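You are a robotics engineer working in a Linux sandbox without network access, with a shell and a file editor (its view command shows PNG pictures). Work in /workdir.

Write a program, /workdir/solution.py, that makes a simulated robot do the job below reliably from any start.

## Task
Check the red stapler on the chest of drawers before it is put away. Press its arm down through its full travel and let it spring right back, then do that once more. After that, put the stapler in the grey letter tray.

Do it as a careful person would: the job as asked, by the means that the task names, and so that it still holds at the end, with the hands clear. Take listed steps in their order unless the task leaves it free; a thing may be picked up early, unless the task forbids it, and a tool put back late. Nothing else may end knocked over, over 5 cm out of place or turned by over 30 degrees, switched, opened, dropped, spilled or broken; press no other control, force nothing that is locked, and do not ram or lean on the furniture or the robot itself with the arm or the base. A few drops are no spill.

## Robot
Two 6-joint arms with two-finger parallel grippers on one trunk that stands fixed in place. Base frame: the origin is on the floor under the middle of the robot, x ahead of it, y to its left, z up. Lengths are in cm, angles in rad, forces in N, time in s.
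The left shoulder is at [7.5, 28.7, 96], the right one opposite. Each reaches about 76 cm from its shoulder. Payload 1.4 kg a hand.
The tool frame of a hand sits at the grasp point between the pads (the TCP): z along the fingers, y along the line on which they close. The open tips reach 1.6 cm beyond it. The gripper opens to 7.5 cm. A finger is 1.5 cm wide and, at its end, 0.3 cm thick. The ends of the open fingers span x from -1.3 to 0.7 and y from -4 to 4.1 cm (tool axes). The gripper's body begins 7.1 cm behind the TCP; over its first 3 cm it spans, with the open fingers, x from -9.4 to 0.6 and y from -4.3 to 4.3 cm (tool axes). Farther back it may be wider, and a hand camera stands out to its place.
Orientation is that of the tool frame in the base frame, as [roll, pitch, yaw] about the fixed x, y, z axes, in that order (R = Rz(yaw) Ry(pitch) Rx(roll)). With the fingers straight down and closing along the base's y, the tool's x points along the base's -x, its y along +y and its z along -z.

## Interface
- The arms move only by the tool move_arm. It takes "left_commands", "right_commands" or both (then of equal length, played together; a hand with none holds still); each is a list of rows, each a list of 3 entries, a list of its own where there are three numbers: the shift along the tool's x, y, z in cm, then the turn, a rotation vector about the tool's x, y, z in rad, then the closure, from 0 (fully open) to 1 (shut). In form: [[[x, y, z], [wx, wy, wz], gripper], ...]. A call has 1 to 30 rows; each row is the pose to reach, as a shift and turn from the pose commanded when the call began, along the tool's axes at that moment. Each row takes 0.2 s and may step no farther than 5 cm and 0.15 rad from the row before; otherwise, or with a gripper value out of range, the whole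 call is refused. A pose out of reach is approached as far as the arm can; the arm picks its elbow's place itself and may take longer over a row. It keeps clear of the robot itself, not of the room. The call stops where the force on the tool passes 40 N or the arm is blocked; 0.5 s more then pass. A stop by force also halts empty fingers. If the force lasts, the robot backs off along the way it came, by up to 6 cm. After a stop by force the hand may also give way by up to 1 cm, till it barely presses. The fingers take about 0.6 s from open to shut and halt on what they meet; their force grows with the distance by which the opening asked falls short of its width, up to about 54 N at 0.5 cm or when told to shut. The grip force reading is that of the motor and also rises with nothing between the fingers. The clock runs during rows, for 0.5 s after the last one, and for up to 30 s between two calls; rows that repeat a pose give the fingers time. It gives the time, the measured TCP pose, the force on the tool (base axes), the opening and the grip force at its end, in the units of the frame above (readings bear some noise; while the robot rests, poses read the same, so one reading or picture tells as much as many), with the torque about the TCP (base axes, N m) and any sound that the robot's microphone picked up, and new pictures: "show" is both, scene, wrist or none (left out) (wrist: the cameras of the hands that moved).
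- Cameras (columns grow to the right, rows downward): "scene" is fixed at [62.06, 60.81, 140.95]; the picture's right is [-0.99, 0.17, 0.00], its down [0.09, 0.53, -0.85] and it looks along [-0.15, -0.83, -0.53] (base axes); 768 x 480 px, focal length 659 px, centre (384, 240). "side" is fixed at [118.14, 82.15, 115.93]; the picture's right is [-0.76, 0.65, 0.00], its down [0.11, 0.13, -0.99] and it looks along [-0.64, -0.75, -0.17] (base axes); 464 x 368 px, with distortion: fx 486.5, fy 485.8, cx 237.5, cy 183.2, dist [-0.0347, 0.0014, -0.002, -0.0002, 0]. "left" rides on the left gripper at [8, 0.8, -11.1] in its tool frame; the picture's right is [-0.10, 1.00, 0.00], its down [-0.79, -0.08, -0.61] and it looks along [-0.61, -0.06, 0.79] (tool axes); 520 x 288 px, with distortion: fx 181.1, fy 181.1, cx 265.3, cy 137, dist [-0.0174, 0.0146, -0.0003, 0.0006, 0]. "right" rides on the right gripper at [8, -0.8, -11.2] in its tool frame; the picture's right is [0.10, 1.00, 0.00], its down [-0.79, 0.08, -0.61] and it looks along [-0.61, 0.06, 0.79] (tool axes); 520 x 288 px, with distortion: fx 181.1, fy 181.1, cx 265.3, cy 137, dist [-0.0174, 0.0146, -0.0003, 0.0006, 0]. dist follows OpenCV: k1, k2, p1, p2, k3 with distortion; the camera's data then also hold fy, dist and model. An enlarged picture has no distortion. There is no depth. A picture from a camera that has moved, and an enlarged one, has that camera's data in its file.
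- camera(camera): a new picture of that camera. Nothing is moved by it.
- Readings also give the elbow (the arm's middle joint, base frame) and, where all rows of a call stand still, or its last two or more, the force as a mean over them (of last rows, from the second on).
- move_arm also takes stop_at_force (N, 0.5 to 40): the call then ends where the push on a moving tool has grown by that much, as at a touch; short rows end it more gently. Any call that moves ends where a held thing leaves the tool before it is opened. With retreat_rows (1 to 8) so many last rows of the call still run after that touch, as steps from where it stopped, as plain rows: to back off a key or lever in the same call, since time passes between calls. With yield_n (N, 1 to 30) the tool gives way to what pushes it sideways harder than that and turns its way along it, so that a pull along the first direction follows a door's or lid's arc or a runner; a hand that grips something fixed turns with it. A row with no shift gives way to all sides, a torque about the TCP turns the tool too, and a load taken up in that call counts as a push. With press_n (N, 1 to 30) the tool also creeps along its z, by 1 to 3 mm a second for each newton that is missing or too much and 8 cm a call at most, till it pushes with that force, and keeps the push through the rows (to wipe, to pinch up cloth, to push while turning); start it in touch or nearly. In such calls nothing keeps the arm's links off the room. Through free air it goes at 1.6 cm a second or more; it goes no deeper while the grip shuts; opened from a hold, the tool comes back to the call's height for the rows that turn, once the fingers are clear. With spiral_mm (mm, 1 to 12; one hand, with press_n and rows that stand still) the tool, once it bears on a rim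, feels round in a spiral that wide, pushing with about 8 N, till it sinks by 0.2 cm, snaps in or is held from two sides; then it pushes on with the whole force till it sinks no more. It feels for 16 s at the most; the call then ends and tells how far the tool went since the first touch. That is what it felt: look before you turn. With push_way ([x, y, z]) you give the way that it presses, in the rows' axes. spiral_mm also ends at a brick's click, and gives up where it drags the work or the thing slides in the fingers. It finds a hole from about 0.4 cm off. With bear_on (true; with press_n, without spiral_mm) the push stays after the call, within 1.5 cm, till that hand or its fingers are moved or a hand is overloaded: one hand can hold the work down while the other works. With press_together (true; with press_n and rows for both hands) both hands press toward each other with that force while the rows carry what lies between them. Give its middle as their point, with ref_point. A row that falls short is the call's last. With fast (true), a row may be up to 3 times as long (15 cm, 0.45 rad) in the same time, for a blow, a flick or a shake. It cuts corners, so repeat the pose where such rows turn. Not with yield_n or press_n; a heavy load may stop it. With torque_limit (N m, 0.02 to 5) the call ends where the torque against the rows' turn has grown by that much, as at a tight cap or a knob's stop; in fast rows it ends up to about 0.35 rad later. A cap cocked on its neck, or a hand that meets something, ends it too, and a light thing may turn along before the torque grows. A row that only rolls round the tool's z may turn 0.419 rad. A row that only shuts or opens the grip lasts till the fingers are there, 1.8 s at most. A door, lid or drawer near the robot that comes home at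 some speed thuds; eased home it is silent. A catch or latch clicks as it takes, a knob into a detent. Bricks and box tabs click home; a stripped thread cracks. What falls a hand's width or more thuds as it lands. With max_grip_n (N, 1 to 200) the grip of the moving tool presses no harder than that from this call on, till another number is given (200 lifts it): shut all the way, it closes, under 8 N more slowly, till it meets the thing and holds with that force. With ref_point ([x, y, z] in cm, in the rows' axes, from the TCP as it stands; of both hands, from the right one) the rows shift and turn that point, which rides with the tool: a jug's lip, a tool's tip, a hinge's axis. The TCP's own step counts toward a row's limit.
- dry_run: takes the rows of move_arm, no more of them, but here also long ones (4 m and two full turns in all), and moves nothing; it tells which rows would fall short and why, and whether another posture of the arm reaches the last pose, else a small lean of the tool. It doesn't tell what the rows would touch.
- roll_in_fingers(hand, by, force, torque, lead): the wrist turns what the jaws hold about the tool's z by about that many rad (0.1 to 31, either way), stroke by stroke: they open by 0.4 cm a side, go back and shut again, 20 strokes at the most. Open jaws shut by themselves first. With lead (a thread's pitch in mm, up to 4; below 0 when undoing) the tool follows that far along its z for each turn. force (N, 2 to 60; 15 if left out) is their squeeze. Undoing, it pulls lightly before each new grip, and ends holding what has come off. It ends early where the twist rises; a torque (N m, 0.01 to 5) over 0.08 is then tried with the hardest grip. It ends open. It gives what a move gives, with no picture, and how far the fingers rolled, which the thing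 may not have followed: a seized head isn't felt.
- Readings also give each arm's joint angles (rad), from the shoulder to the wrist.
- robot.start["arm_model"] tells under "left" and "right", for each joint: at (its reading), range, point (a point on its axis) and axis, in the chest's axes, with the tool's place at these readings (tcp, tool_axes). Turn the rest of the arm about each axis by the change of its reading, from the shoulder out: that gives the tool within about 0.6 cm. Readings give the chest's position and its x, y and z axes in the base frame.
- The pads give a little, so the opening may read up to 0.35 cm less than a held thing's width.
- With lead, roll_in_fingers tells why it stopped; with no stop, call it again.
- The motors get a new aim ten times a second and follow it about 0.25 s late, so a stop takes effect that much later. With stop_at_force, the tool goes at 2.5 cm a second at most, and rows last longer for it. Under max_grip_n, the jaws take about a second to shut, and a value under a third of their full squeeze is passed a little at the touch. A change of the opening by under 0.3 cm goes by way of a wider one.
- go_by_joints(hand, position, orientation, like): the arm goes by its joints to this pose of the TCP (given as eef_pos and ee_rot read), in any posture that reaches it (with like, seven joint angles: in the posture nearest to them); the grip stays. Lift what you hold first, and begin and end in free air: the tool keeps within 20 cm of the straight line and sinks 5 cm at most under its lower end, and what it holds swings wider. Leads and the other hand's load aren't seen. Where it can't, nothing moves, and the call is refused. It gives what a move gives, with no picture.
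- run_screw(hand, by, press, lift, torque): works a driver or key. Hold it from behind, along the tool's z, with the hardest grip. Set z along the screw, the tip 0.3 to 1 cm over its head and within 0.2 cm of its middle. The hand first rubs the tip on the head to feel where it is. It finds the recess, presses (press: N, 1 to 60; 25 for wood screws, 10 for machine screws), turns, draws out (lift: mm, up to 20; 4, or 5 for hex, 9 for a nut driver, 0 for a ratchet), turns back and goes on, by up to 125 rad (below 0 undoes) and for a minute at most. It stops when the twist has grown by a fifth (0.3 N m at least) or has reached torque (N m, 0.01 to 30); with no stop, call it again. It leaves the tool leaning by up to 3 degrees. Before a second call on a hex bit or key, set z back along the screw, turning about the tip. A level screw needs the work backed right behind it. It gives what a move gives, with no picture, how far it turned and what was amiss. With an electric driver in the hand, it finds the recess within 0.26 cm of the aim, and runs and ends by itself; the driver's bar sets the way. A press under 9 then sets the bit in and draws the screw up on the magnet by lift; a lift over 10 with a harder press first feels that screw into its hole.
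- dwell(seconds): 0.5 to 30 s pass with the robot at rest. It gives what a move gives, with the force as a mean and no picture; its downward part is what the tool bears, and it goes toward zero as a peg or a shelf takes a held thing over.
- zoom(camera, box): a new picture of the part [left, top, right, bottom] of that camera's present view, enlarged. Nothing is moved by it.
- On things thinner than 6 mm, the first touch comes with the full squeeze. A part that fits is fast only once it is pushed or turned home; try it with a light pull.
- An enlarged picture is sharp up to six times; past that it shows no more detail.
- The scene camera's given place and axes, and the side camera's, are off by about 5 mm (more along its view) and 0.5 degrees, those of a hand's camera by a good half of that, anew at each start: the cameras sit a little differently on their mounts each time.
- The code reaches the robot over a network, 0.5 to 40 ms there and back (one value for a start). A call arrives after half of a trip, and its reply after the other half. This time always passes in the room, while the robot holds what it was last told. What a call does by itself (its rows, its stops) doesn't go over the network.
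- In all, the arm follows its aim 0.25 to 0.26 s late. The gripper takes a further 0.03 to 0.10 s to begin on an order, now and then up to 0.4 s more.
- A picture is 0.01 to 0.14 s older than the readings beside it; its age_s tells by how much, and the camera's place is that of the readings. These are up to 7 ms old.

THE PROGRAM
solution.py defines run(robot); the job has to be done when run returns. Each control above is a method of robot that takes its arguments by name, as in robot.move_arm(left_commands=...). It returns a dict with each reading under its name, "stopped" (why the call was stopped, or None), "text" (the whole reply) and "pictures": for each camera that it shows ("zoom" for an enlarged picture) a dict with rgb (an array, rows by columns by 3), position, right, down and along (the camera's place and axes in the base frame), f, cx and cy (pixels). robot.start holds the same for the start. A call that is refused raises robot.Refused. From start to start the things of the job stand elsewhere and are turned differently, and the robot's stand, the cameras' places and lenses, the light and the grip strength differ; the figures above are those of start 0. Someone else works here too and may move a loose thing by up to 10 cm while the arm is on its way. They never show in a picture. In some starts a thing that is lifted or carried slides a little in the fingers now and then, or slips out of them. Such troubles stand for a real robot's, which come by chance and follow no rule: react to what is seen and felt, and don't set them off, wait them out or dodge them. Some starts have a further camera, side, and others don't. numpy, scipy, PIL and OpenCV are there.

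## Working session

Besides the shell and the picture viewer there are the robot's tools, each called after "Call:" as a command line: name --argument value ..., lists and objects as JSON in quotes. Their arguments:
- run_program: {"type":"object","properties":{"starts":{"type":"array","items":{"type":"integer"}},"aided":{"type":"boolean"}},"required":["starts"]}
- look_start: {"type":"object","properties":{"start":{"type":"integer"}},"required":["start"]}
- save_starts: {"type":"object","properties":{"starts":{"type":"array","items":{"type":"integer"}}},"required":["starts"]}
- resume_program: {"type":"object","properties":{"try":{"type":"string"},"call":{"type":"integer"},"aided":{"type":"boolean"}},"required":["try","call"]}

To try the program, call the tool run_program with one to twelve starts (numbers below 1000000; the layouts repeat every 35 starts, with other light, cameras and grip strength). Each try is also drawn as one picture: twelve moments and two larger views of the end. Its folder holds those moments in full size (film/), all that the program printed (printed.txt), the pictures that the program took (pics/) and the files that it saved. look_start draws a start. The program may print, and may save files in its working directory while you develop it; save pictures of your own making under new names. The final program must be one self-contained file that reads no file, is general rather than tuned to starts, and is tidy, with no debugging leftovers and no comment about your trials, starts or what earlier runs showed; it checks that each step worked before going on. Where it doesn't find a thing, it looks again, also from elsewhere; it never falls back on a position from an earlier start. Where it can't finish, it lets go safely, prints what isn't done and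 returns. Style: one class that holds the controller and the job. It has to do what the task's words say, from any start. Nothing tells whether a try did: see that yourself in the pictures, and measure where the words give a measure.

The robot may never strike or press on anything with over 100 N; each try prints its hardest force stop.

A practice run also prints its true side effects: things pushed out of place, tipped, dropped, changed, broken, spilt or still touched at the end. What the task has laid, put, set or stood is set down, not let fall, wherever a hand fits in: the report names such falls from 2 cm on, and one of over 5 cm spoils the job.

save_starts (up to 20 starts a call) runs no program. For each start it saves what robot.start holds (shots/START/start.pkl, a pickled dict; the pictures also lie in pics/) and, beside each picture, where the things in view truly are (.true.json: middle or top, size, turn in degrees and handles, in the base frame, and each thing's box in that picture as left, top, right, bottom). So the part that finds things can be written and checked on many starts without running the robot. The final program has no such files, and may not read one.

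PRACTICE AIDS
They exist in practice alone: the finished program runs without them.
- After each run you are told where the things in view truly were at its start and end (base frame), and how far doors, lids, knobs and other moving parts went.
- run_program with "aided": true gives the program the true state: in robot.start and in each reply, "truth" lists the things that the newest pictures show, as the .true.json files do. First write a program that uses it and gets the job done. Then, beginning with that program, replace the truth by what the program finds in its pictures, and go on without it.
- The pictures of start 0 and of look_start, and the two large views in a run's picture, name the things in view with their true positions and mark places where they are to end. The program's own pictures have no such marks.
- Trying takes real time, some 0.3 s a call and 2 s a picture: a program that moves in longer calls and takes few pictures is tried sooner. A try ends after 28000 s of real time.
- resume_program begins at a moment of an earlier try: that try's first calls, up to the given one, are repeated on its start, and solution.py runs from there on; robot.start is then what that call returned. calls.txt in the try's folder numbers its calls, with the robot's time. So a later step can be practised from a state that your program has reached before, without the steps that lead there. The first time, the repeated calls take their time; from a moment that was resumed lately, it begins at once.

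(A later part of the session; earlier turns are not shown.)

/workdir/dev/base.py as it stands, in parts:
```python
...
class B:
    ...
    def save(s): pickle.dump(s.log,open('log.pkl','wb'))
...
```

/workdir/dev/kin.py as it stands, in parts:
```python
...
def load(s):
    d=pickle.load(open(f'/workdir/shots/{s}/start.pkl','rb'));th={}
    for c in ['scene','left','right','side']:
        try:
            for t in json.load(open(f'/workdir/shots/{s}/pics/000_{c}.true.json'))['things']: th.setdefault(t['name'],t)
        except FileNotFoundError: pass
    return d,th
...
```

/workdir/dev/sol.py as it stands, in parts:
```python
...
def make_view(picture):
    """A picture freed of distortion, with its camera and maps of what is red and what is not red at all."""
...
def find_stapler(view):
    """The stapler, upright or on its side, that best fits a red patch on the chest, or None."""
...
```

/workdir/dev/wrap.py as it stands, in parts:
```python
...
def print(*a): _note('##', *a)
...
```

Call:
run_program --starts '[1021,1022,1023,1024,1025,1026,1027,1028,1029,1030,1031,1032]'

```text
start 1021: the program ran to its end; ended at 140 s after 134 calls; force stops 0; side effects: none; picture: runs/051_start1021/film.png
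truly, at the start (base frame, cm): stapler arm middle [65.0, 4.7, 84.1], turned to -0.0 degrees (shut 0.0, open 9.0); stapler middle [64.8, 4.7, 81.6], turned -28.0 degrees; tray top [54.6, -13.2, 80.4], turned -141.0 degrees; letter tray middle [54.6, -13.2, 83.2], turned -141.0 degrees
truly, at the end (base frame, cm): stapler arm middle [48.8, -9.0, 84.5], turned to -0.0 degrees (shut 0.0, open 9.0); stapler middle [48.7, -8.9, 82.0], turned -50.0 degrees; tray top [54.7, -13.3, 80.4], turned -141.0 degrees; letter tray middle [54.7, -13.3, 83.2], turned -141.0 degrees
truly, parts that move: stapler arm turns from 0 (shut) to 9 (open) degrees: -0 at the start, -0 to 9 on the way, -0 at the end; top chest drawer slides from 0 (shut) to 343 (open) mm: 0 at the start, 0 to 0 on the way, 0 at the end; dial turns from 0 (shut) to 355 (open) degrees: 0 at the start, 0 to 0 on the way, 0 at the end; second chest drawer slides from 0 (shut) to 343 (open) mm: 0 at the start, 0 to 0 on the way, 0 at the end
Done: the stapler was pressed twice and lies in the letter tray.

start 1022: the program ran to its end; ended at 110 s after 108 calls; force stops 0; side effects: none; picture: runs/051_start1022/film.png
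truly, at the start (base frame, cm): stapler arm middle [63.3, 14.1, 84.1], turned to -0.0 degrees (shut 0.0, open 9.0); stapler middle [63.4, 14.0, 81.6], turned 135.0 degrees; tray top [51.9, -8.3, 80.4], turned -97.0 degrees; letter tray middle [51.9, -8.3, 83.2], turned -97.0 degrees
truly, at the end (base frame, cm): stapler arm middle [51.7, -9.5, 84.5], turned to -0.0 degrees (shut 0.0, open 9.0); stapler middle [51.8, -9.6, 82.0], turned 138.0 degrees; tray top [51.9, -8.4, 80.4], turned -97.0 degrees; letter tray middle [51.9, -8.4, 83.2], turned -97.0 degrees
truly, parts that move: stapler arm turns from 0 (shut) to 9 (open) degrees: -0 at the start, -0 to 9 on the way, -0 at the end; dial turns from 0 (shut) to 355 (open) degrees: 0 at the start, 0 to 0 on the way, 0 at the end; top chest drawer slides from 0 (shut) to 343 (open) mm: 0 at the start, 0 to 0 on the way, 0 at the end; second chest drawer slides from 0 (shut) to 343 (open) mm: 0 at the start, 0 to 0 on the way, 0 at the end
Done: the stapler was pressed twice and lies in the letter tray.

start 1023: the program ran to its end; ended at 113 s after 107 calls; force stops 0; side effects: none; picture: runs/051_start1023/film.png
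truly, at the start (base frame, cm): stapler arm middle [66.3, 7.9, 84.1], turned to -0.0 degrees (shut 0.0, open 9.0); stapler middle [66.3, 8.0, 81.6], turned -69.0 degrees; tray top [56.9, -14.5, 80.4], turned -135.0 degrees; letter tray middle [56.9, -14.5, 83.2], turned -135.0 degrees
truly, at the end (base frame, cm): stapler arm middle [55.1, -7.8, 84.5], turned to -0.0 degrees (shut 0.0, open 9.0); stapler middle [55.0, -7.7, 82.0], turned -49.0 degrees; tray top [57.0, -14.6, 80.4], turned -135.0 degrees; letter tray middle [57.0, -14.6, 83.2], turned -135.0 degrees
truly, parts that move: stapler arm turns from 0 (shut) to 9 (open) degrees: -0 at the start, -0 to 9 on the way, -0 at the end; top chest drawer slides from 0 (shut) to 343 (open) mm: 0 at the start, 0 to 0 on the way, 0 at the end; dial turns from 0 (shut) to 355 (open) degrees: 0 at the start, 0 to 0 on the way, 0 at the end; second chest drawer slides from 0 (shut) to 343 (open) mm: 0 at the start, 0 to 0 on the way, 0 at the end
Done: the stapler was pressed twice and lies in the letter tray.

start 1024: the program ran to its end; ended at 100 s after 104 calls; force stops 0; side effects: none; picture: runs/051_start1024/film.png
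truly, at the start (base frame, cm): stapler arm middle [61.4, 16.8, 84.1], turned to -0.0 degrees (shut 0.0, open 9.0); stapler middle [61.6, 16.8, 81.6], turned -179.0 degrees; tray top [57.6, -8.8, 80.4], turned -135.0 degrees; letter tray middle [57.6, -8.8, 83.2], turned -135.0 degrees
truly, at the end (base frame, cm): stapler arm middle [54.6, -3.5, 84.5], turned to -0.0 degrees (shut 0.0, open 9.0); stapler middle [54.7, -3.6, 82.0], turned 136.0 degrees; tray top [57.7, -8.9, 80.4], turned -135.0 degrees; letter tray middle [57.7, -8.9, 83.2], turned -135.0 degrees
truly, parts that move: stapler arm turns from 0 (shut) to 9 (open) degrees: -0 at the start, -0 to 9 on the way, -0 at the end; top chest drawer slides from 0 (shut) to 343 (open) mm: 0 at the start, 0 to 0 on the way, 0 at the end; dial turns from 0 (shut) to 355 (open) degrees: 0 at the start, 0 to 0 on the way, 0 at the end; second chest drawer slides from 0 (shut) to 343 (open) mm: 0 at the start, 0 to 0 on the way, 0 at the end
Done: the stapler was pressed twice and lies in the letter tray.

start 1025: the program ran to its end; ended at 206 s after 209 calls; force stops 0; side effects: none; picture: runs/051_start1025/film.png
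truly, at the start (base frame, cm): stapler arm middle [72.7, 12.5, 84.1], turned to -0.0 degrees (shut 0.0, open 9.0); stapler middle [72.6, 12.5, 81.6], turned -25.0 degrees; tray top [57.3, -4.8, 80.4], turned 50.0 degrees; letter tray middle [57.3, -4.8, 83.2], turned 50.0 degrees
truly, at the end (base frame, cm): stapler arm middle [56.5, -7.0, 84.5], turned to -0.0 degrees (shut 0.0, open 9.0); stapler middle [56.4, -6.9, 82.0], turned -37.0 degrees; tray top [57.3, -4.8, 80.4], turned 50.0 degrees; letter tray middle [57.3, -4.8, 83.2], turned 50.0 degrees
truly, parts that move: stapler arm turns from 0 (shut) to 9 (open) degrees: -0 at the start, -0 to 9 on the way, -0 at the end; top chest drawer slides from 0 (shut) to 343 (open) mm: 0 at the start, 0 to 0 on the way, 0 at the end; dial turns from 0 (shut) to 355 (open) degrees: 0 at the start, 0 to 0 on the way, 0 at the end; second chest drawer slides from 0 (shut) to 343 (open) mm: 0 at the start, 0 to 0 on the way, 0 at the end
Done: the stapler was pressed twice and lies in the letter tray.

start 1026: the program ran to its end; ended at 120 s after 113 calls; force stops 0; side effects: none; picture: runs/051_start1026/film.png
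truly, at the start (base frame, cm): stapler arm middle [66.3, 0.2, 84.1], turned to -0.0 degrees (shut 0.0, open 9.0); stapler middle [66.4, 0.2, 81.6], turned 174.0 degrees; tray top [51.8, -14.6, 80.4], turned -135.0 degrees; letter tray middle [51.8, -14.6, 83.2], turned -135.0 degrees
truly, at the end (base frame, cm): stapler arm middle [50.1, -16.9, 84.5], turned to -0.0 degrees (shut 0.0, open 9.0); stapler middle [50.2, -17.0, 82.0], turned 117.0 degrees; tray top [51.9, -14.7, 80.4], turned -135.0 degrees; letter tray middle [51.9, -14.7, 83.2], turned -135.0 degrees
truly, parts that move: stapler arm turns from 0 (shut) to 9 (open) degrees: -0 at the start, -0 to 9 on the way, -0 at the end; top chest drawer slides from 0 (shut) to 343 (open) mm: 0 at the start, 0 to 0 on the way, 0 at the end; dial turns from 0 (shut) to 355 (open) degrees: 0 at the start, 0 to 0 on the way, 0 at the end; second chest drawer slides from 0 (shut) to 343 (open) mm: 0 at the start, 0 to 0 on the way, 0 at the end
Done: the stapler was pressed twice and lies in the letter tray.

start 1027: the program ran to its end; ended at 110 s after 113 calls; force stops 0; side effects: none; picture: runs/051_start1027/film.png
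truly, at the start (base frame, cm): stapler arm middle [66.6, 16.1, 84.1], turned to -0.0 degrees (shut 0.0, open 9.0); stapler middle [66.5, 16.2, 81.6], turned -47.0 degrees; tray top [56.8, -9.4, 80.4], turned 126.0 degrees; letter tray middle [56.8, -9.4, 83.2], turned 126.0 degrees
truly, at the end (base frame, cm): stapler arm middle [56.0, -7.9, 84.5], turned to -0.0 degrees (shut 0.0, open 9.0); stapler middle [55.9, -7.8, 82.0], turned -58.0 degrees; tray top [56.8, -9.4, 80.4], turned 126.0 degrees; letter tray middle [56.8, -9.4, 83.2], turned 126.0 degrees
truly, parts that move: stapler arm turns from 0 (shut) to 9 (open) degrees: -0 at the start, -0 to 9 on the way, -0 at the end; top chest drawer slides from 0 (shut) to 343 (open) mm: 0 at the start, 0 to 0 on the way, 0 at the end; dial turns from 0 (shut) to 355 (open) degrees: 0 at the start, 0 to 0 on the way, 0 at the end; second chest drawer slides from 0 (shut) to 343 (open) mm: 0 at the start, 0 to 0 on the way, 0 at the end
Done: the stapler was pressed twice and lies in the letter tray.

start 1028: the program ran to its end; ended at 141 s after 144 calls; force stops 0; side effects: none; picture: runs/051_start1028/film.png
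truly, at the start (base frame, cm): stapler arm middle [59.4, 15.1, 84.1], turned to -0.0 degrees (shut 0.0, open 9.0); stapler middle [59.3, 15.2, 81.6], turned -46.0 degrees; tray top [56.7, -12.0, 80.4], turned -149.0 degrees; letter tray middle [56.7, -12.0, 83.2], turned -149.0 degrees; cream paper creaser middle [65.9, 19.7, 80.3], turned 138.0 degrees
truly, at the end (base frame, cm): stapler arm middle [54.7, -5.5, 84.5], turned to -0.0 degrees (shut 0.0, open 9.0); stapler middle [54.6, -5.4, 82.0], turned -59.0 degrees; tray top [56.8, -12.1, 80.4], turned -149.0 degrees; letter tray middle [56.8, -12.1, 83.2], turned -149.0 degrees; cream paper creaser middle [65.9, 19.7, 80.3], turned 138.0 degrees
truly, parts that move: stapler arm turns from 0 (shut) to 9 (open) degrees: -0 at the start, -0 to 9 on the way, -0 at the end; top chest drawer slides from 0 (shut) to 343 (open) mm: 0 at the start, 0 to 0 on the way, 0 at the end; dial turns from 0 (shut) to 355 (open) degrees: 0 at the start, 0 to 0 on the way, 0 at the end; second chest drawer slides from 0 (shut) to 343 (open) mm: 0 at the start, 0 to 0 on the way, 0 at the end
Done: the stapler was pressed twice and lies in the letter tray.

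start 1029: the program ran to its end; ended at 108 s after 108 calls; force stops 0; side effects: none; picture: runs/051_start1029/film.png
truly, at the start (base frame, cm): stapler arm middle [58.7, 7.7, 84.1], turned to -0.0 degrees (shut 0.0, open 9.0); stapler middle [58.8, 7.6, 81.6], turned 127.0 degrees; tray top [55.5, -13.2, 80.4], turned 44.0 degrees; letter tray middle [55.5, -13.2, 83.2], turned 44.0 degrees; cream paper creaser middle [65.8, 11.6, 80.3], turned 138.0 degrees
truly, at the end (base frame, cm): stapler arm middle [51.7, -10.8, 84.5], turned to -0.0 degrees (shut 0.0, open 9.0); stapler middle [51.8, -10.9, 82.0], turned 139.0 degrees; tray top [55.5, -13.3, 80.4], turned 44.0 degrees; letter tray middle [55.5, -13.3, 83.2], turned 44.0 degrees; cream paper creaser middle [65.8, 11.6, 80.3], turned 138.0 degrees; index card middle [70.1, 23.5, 80.1], turned -133.0 degrees
truly, parts that move: stapler arm turns from 0 (shut) to 9 (open) degrees: -0 at the start, -0 to 9 on the way, -0 at the end; top chest drawer slides from 0 (shut) to 343 (open) mm: 0 at the start, 0 to 0 on the way, 0 at the end; dial turns from 0 (shut) to 355 (open) degrees: 0 at the start, 0 to 0 on the way, 0 at the end; second chest drawer slides from 0 (shut) to 343 (open) mm: 0 at the start, 0 to 0 on the way, 0 at the end
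Done: the stapler was pressed twice and lies in the letter tray.

start 1030: the program ran to its end; ended at 104 s after 107 calls; force stops 0; side effects: none; picture: runs/051_start1030/film.png
truly, at the start (base frame, cm): stapler arm middle [58.0, 4.6, 84.1], turned to -0.0 degrees (shut 0.0, open 9.0); stapler middle [57.9, 4.6, 81.6], turned -15.0 degrees; tray top [50.8, -15.7, 80.4], turned -135.0 degrees; letter tray middle [50.8, -15.7, 83.2], turned -135.0 degrees
truly, at the end (base frame, cm): stapler arm middle [47.6, -9.8, 84.5], turned to -0.0 degrees (shut 0.0, open 9.0); stapler middle [47.5, -9.7, 82.0], turned -44.0 degrees; tray top [51.0, -16.0, 80.4], turned -135.0 degrees; letter tray middle [51.0, -16.0, 83.2], turned -135.0 degrees; cream paper creaser middle [66.2, 12.0, 80.3], turned 138.0 degrees
truly, parts that move: stapler arm turns from 0 (shut) to 9 (open) degrees: -0 at the start, -0 to 9 on the way, -0 at the end; top chest drawer slides from 0 (shut) to 343 (open) mm: 0 at the start, 0 to 0 on the way, 0 at the end; dial turns from 0 (shut) to 355 (open) degrees: 0 at the start, 0 to 0 on the way, 0 at the end; second chest drawer slides from 0 (shut) to 343 (open) mm: 0 at the start, 0 to 0 on the way, 0 at the end
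Done: the stapler was pressed twice and lies in the letter tray.

start 1031: the program ran to its end; ended at 103 s after 106 calls; force stops 0; side effects: none; picture: runs/051_start1031/film.png
truly, at the start (base frame, cm): stapler arm middle [58.2, 2.9, 84.1], turned to -0.0 degrees (shut 0.0, open 9.0); stapler middle [58.3, 2.8, 81.6], turned 130.0 degrees; tray top [55.4, -18.2, 80.4], turned -135.0 degrees; letter tray middle [55.4, -18.2, 83.2], turned -135.0 degrees
truly, at the end (base frame, cm): stapler arm middle [50.0, -14.1, 84.5], turned to -0.0 degrees (shut 0.0, open 9.0); stapler middle [50.1, -14.2, 82.0], turned 136.0 degrees; tray top [55.4, -18.2, 80.4], turned -135.0 degrees; letter tray middle [55.4, -18.2, 83.2], turned -135.0 degrees
truly, parts that move: stapler arm turns from 0 (shut) to 9 (open) degrees: -0 at the start, -0 to 9 on the way, -0 at the end; top chest drawer slides from 0 (shut) to 343 (open) mm: 0 at the start, 0 to 0 on the way, 0 at the end; dial turns from 0 (shut) to 355 (open) degrees: 0 at the start, 0 to 0 on the way, 0 at the end; second chest drawer slides from 0 (shut) to 343 (open) mm: 0 at the start, 0 to 0 on the way, 0 at the end
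Done: the stapler was pressed twice and lies in the letter tray.

start 1032: the program ran to its end; ended at 139 s after 133 calls; force stops 0; side effects: none; picture: runs/051_start1032/film.png
truly, at the start (base frame, cm): stapler arm middle [63.6, 8.7, 84.1], turned to -0.0 degrees (shut 0.0, open 9.0); stapler middle [63.5, 8.8, 81.6], turned -50.0 degrees; tray top [50.7, -6.6, 80.4], turned -136.0 degrees; letter tray middle [50.7, -6.6, 83.2], turned -136.0 degrees
truly, at the end (base frame, cm): stapler arm middle [55.6, -9.6, 84.5], turned to -0.0 degrees (shut 0.0, open 9.0); stapler middle [55.5, -9.6, 82.0], turned -22.0 degrees; tray top [50.8, -6.6, 80.4], turned -136.0 degrees; letter tray middle [50.8, -6.6, 83.2], turned -136.0 degrees; cream paper creaser middle [69.8, 22.8, 80.3], turned 138.0 degrees
truly, parts that move: stapler arm turns from 0 (shut) to 9 (open) degrees: -0 at the start, -0 to 9 on the way, -0 at the end; top chest drawer slides from 0 (shut) to 343 (open) mm: 0 at the start, 0 to 0 on the way, 0 at the end; dial turns from 0 (shut) to 355 (open) degrees: 0 at the start, 0 to 0 on the way, 0 at the end; second chest drawer slides from 0 (shut) to 343 (open) mm: 0 at the start, 0 to 0 on the way, 0 at the end
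Done: the stapler was pressed twice and lies in the letter tray.
```

```bash
cd /workdir/dev; cat > tsum.py <<'E'
import glob,json,numpy as np
from PIL import Image
from sol import *
for d in sorted(glob.glob('/workdir/runs/051_*')):
    calls=[l.split() for l in open(d+'/calls.txt')]
    marks=' '.join(c[3][0]+c[0] for c in calls if c[3] in('zoom','go_by_joints'))
    P=sorted(glob.glob(d+'/pics/*.png')); seen=[]
    for a,b in zip(P,P[1:]):
        if a.endswith('scene.png') and b.endswith('zoom.png'):
            f=find_stapler(make_view(dict(json.load(open(b[:-3]+'json')),rgb=np.array(Image.open(b).convert('RGB')))))
            seen.append(f and f['place'][:2].round(1).tolist())
    print(d[-4:],marks,'|',seen)
E
python3 tsum.py; cmp final_v6.py ../solution.py && cmp ../solution.py ../runs/051_start1025/solution.py && echo identical; grep -nE "truth|open\(|pickle|start [0-9]|trial|debug" ../solution.py
```

```text
1021 z4 z6 z10 z31 z33 z36 | [[65.5, 4.9], [62.3, 13.6]]
1022 z4 z6 z10 | [[62.9, 14.4]]
1023 z4 z6 z10 | [[66.3, 7.3]]
1024 z4 z6 z9 | [[61.1, 15.6]]
1025 z4 z6 z10 g85 z89 z91 z94 g137 z141 z143 z146 | [[72.5, 13.0], [64.0, 16.3], [64.2, 16.2]]
1026 z4 z6 z10 | [[66.3, -0.6]]
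1027 z4 z6 z9 | [[67.2, 15.1]]
1028 z4 z6 z10 z31 z32 z34 z35 z44 z46 z49 | [[60.1, 15.7], [65.3, 10.3], [65.3, 10.4]]
1029 z4 z6 z10 | [[58.7, 7.3]]
1030 z4 z6 z10 | [[57.9, 4.2]]
1031 z4 z6 z10 | [[57.4, 2.4]]
1032 z4 z6 z10 z31 z33 z36 | [[62.3, 9.4], [68.3, 1.7]]
identical
```

View /workdir/runs/051_start1025/film.png

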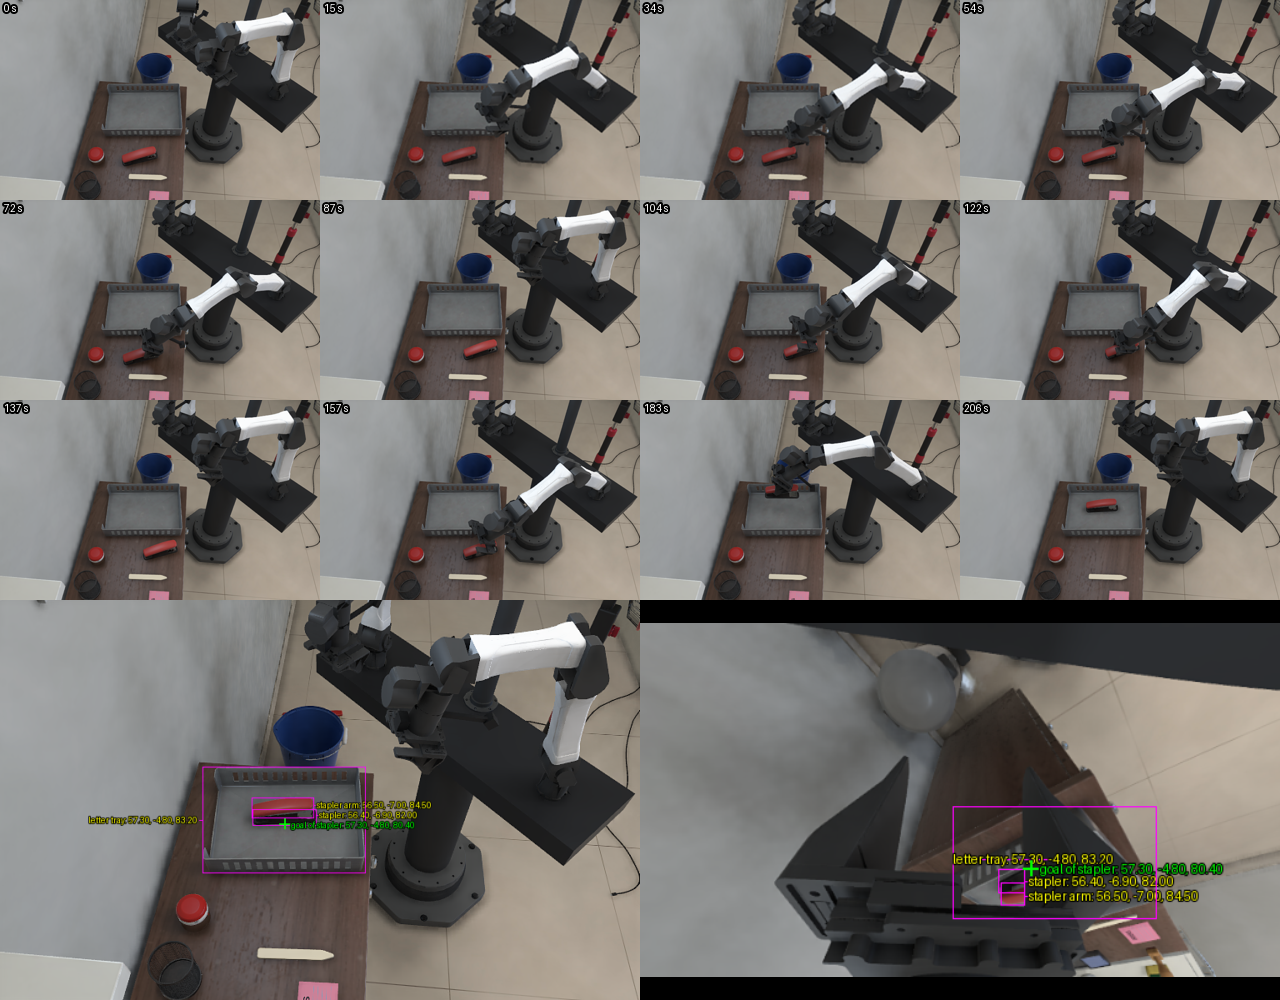

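```bash
cd /workdir/dev; python3 - <<'E'
import glob
from PIL import Image, ImageDraw
P=sorted(glob.glob('/workdir/runs/051_start1025/pics/*.png'))
sv=[i for i,(a,b) in enumerate(zip(P,P[1:])) if a.endswith('scene.png') and b.endswith('zoom.png')][1:]
W=Image.new('RGB',(780,432))
for r,i in enumerate(sv):
    L=[p for p in P[:i] if p.endswith('left.png')]
    for c,p in enumerate((L[-3],L[-1])):
        im=Image.open(p).convert('RGB').resize((390,216)); ImageDraw.Draw(im).text((4,4),p.split('/')[-1],fill='yellow'); W.paste(im,(390*c,216*r))
W.save('slip1025.png')
E
```

```text
(no output)
```

View /workdir/dev/slip1025.png

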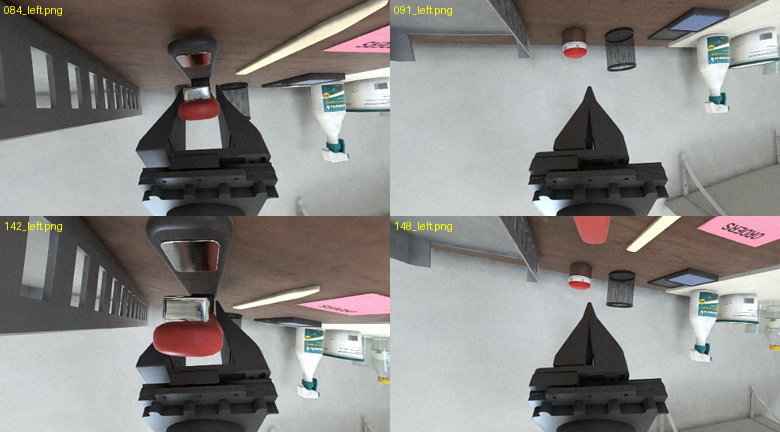

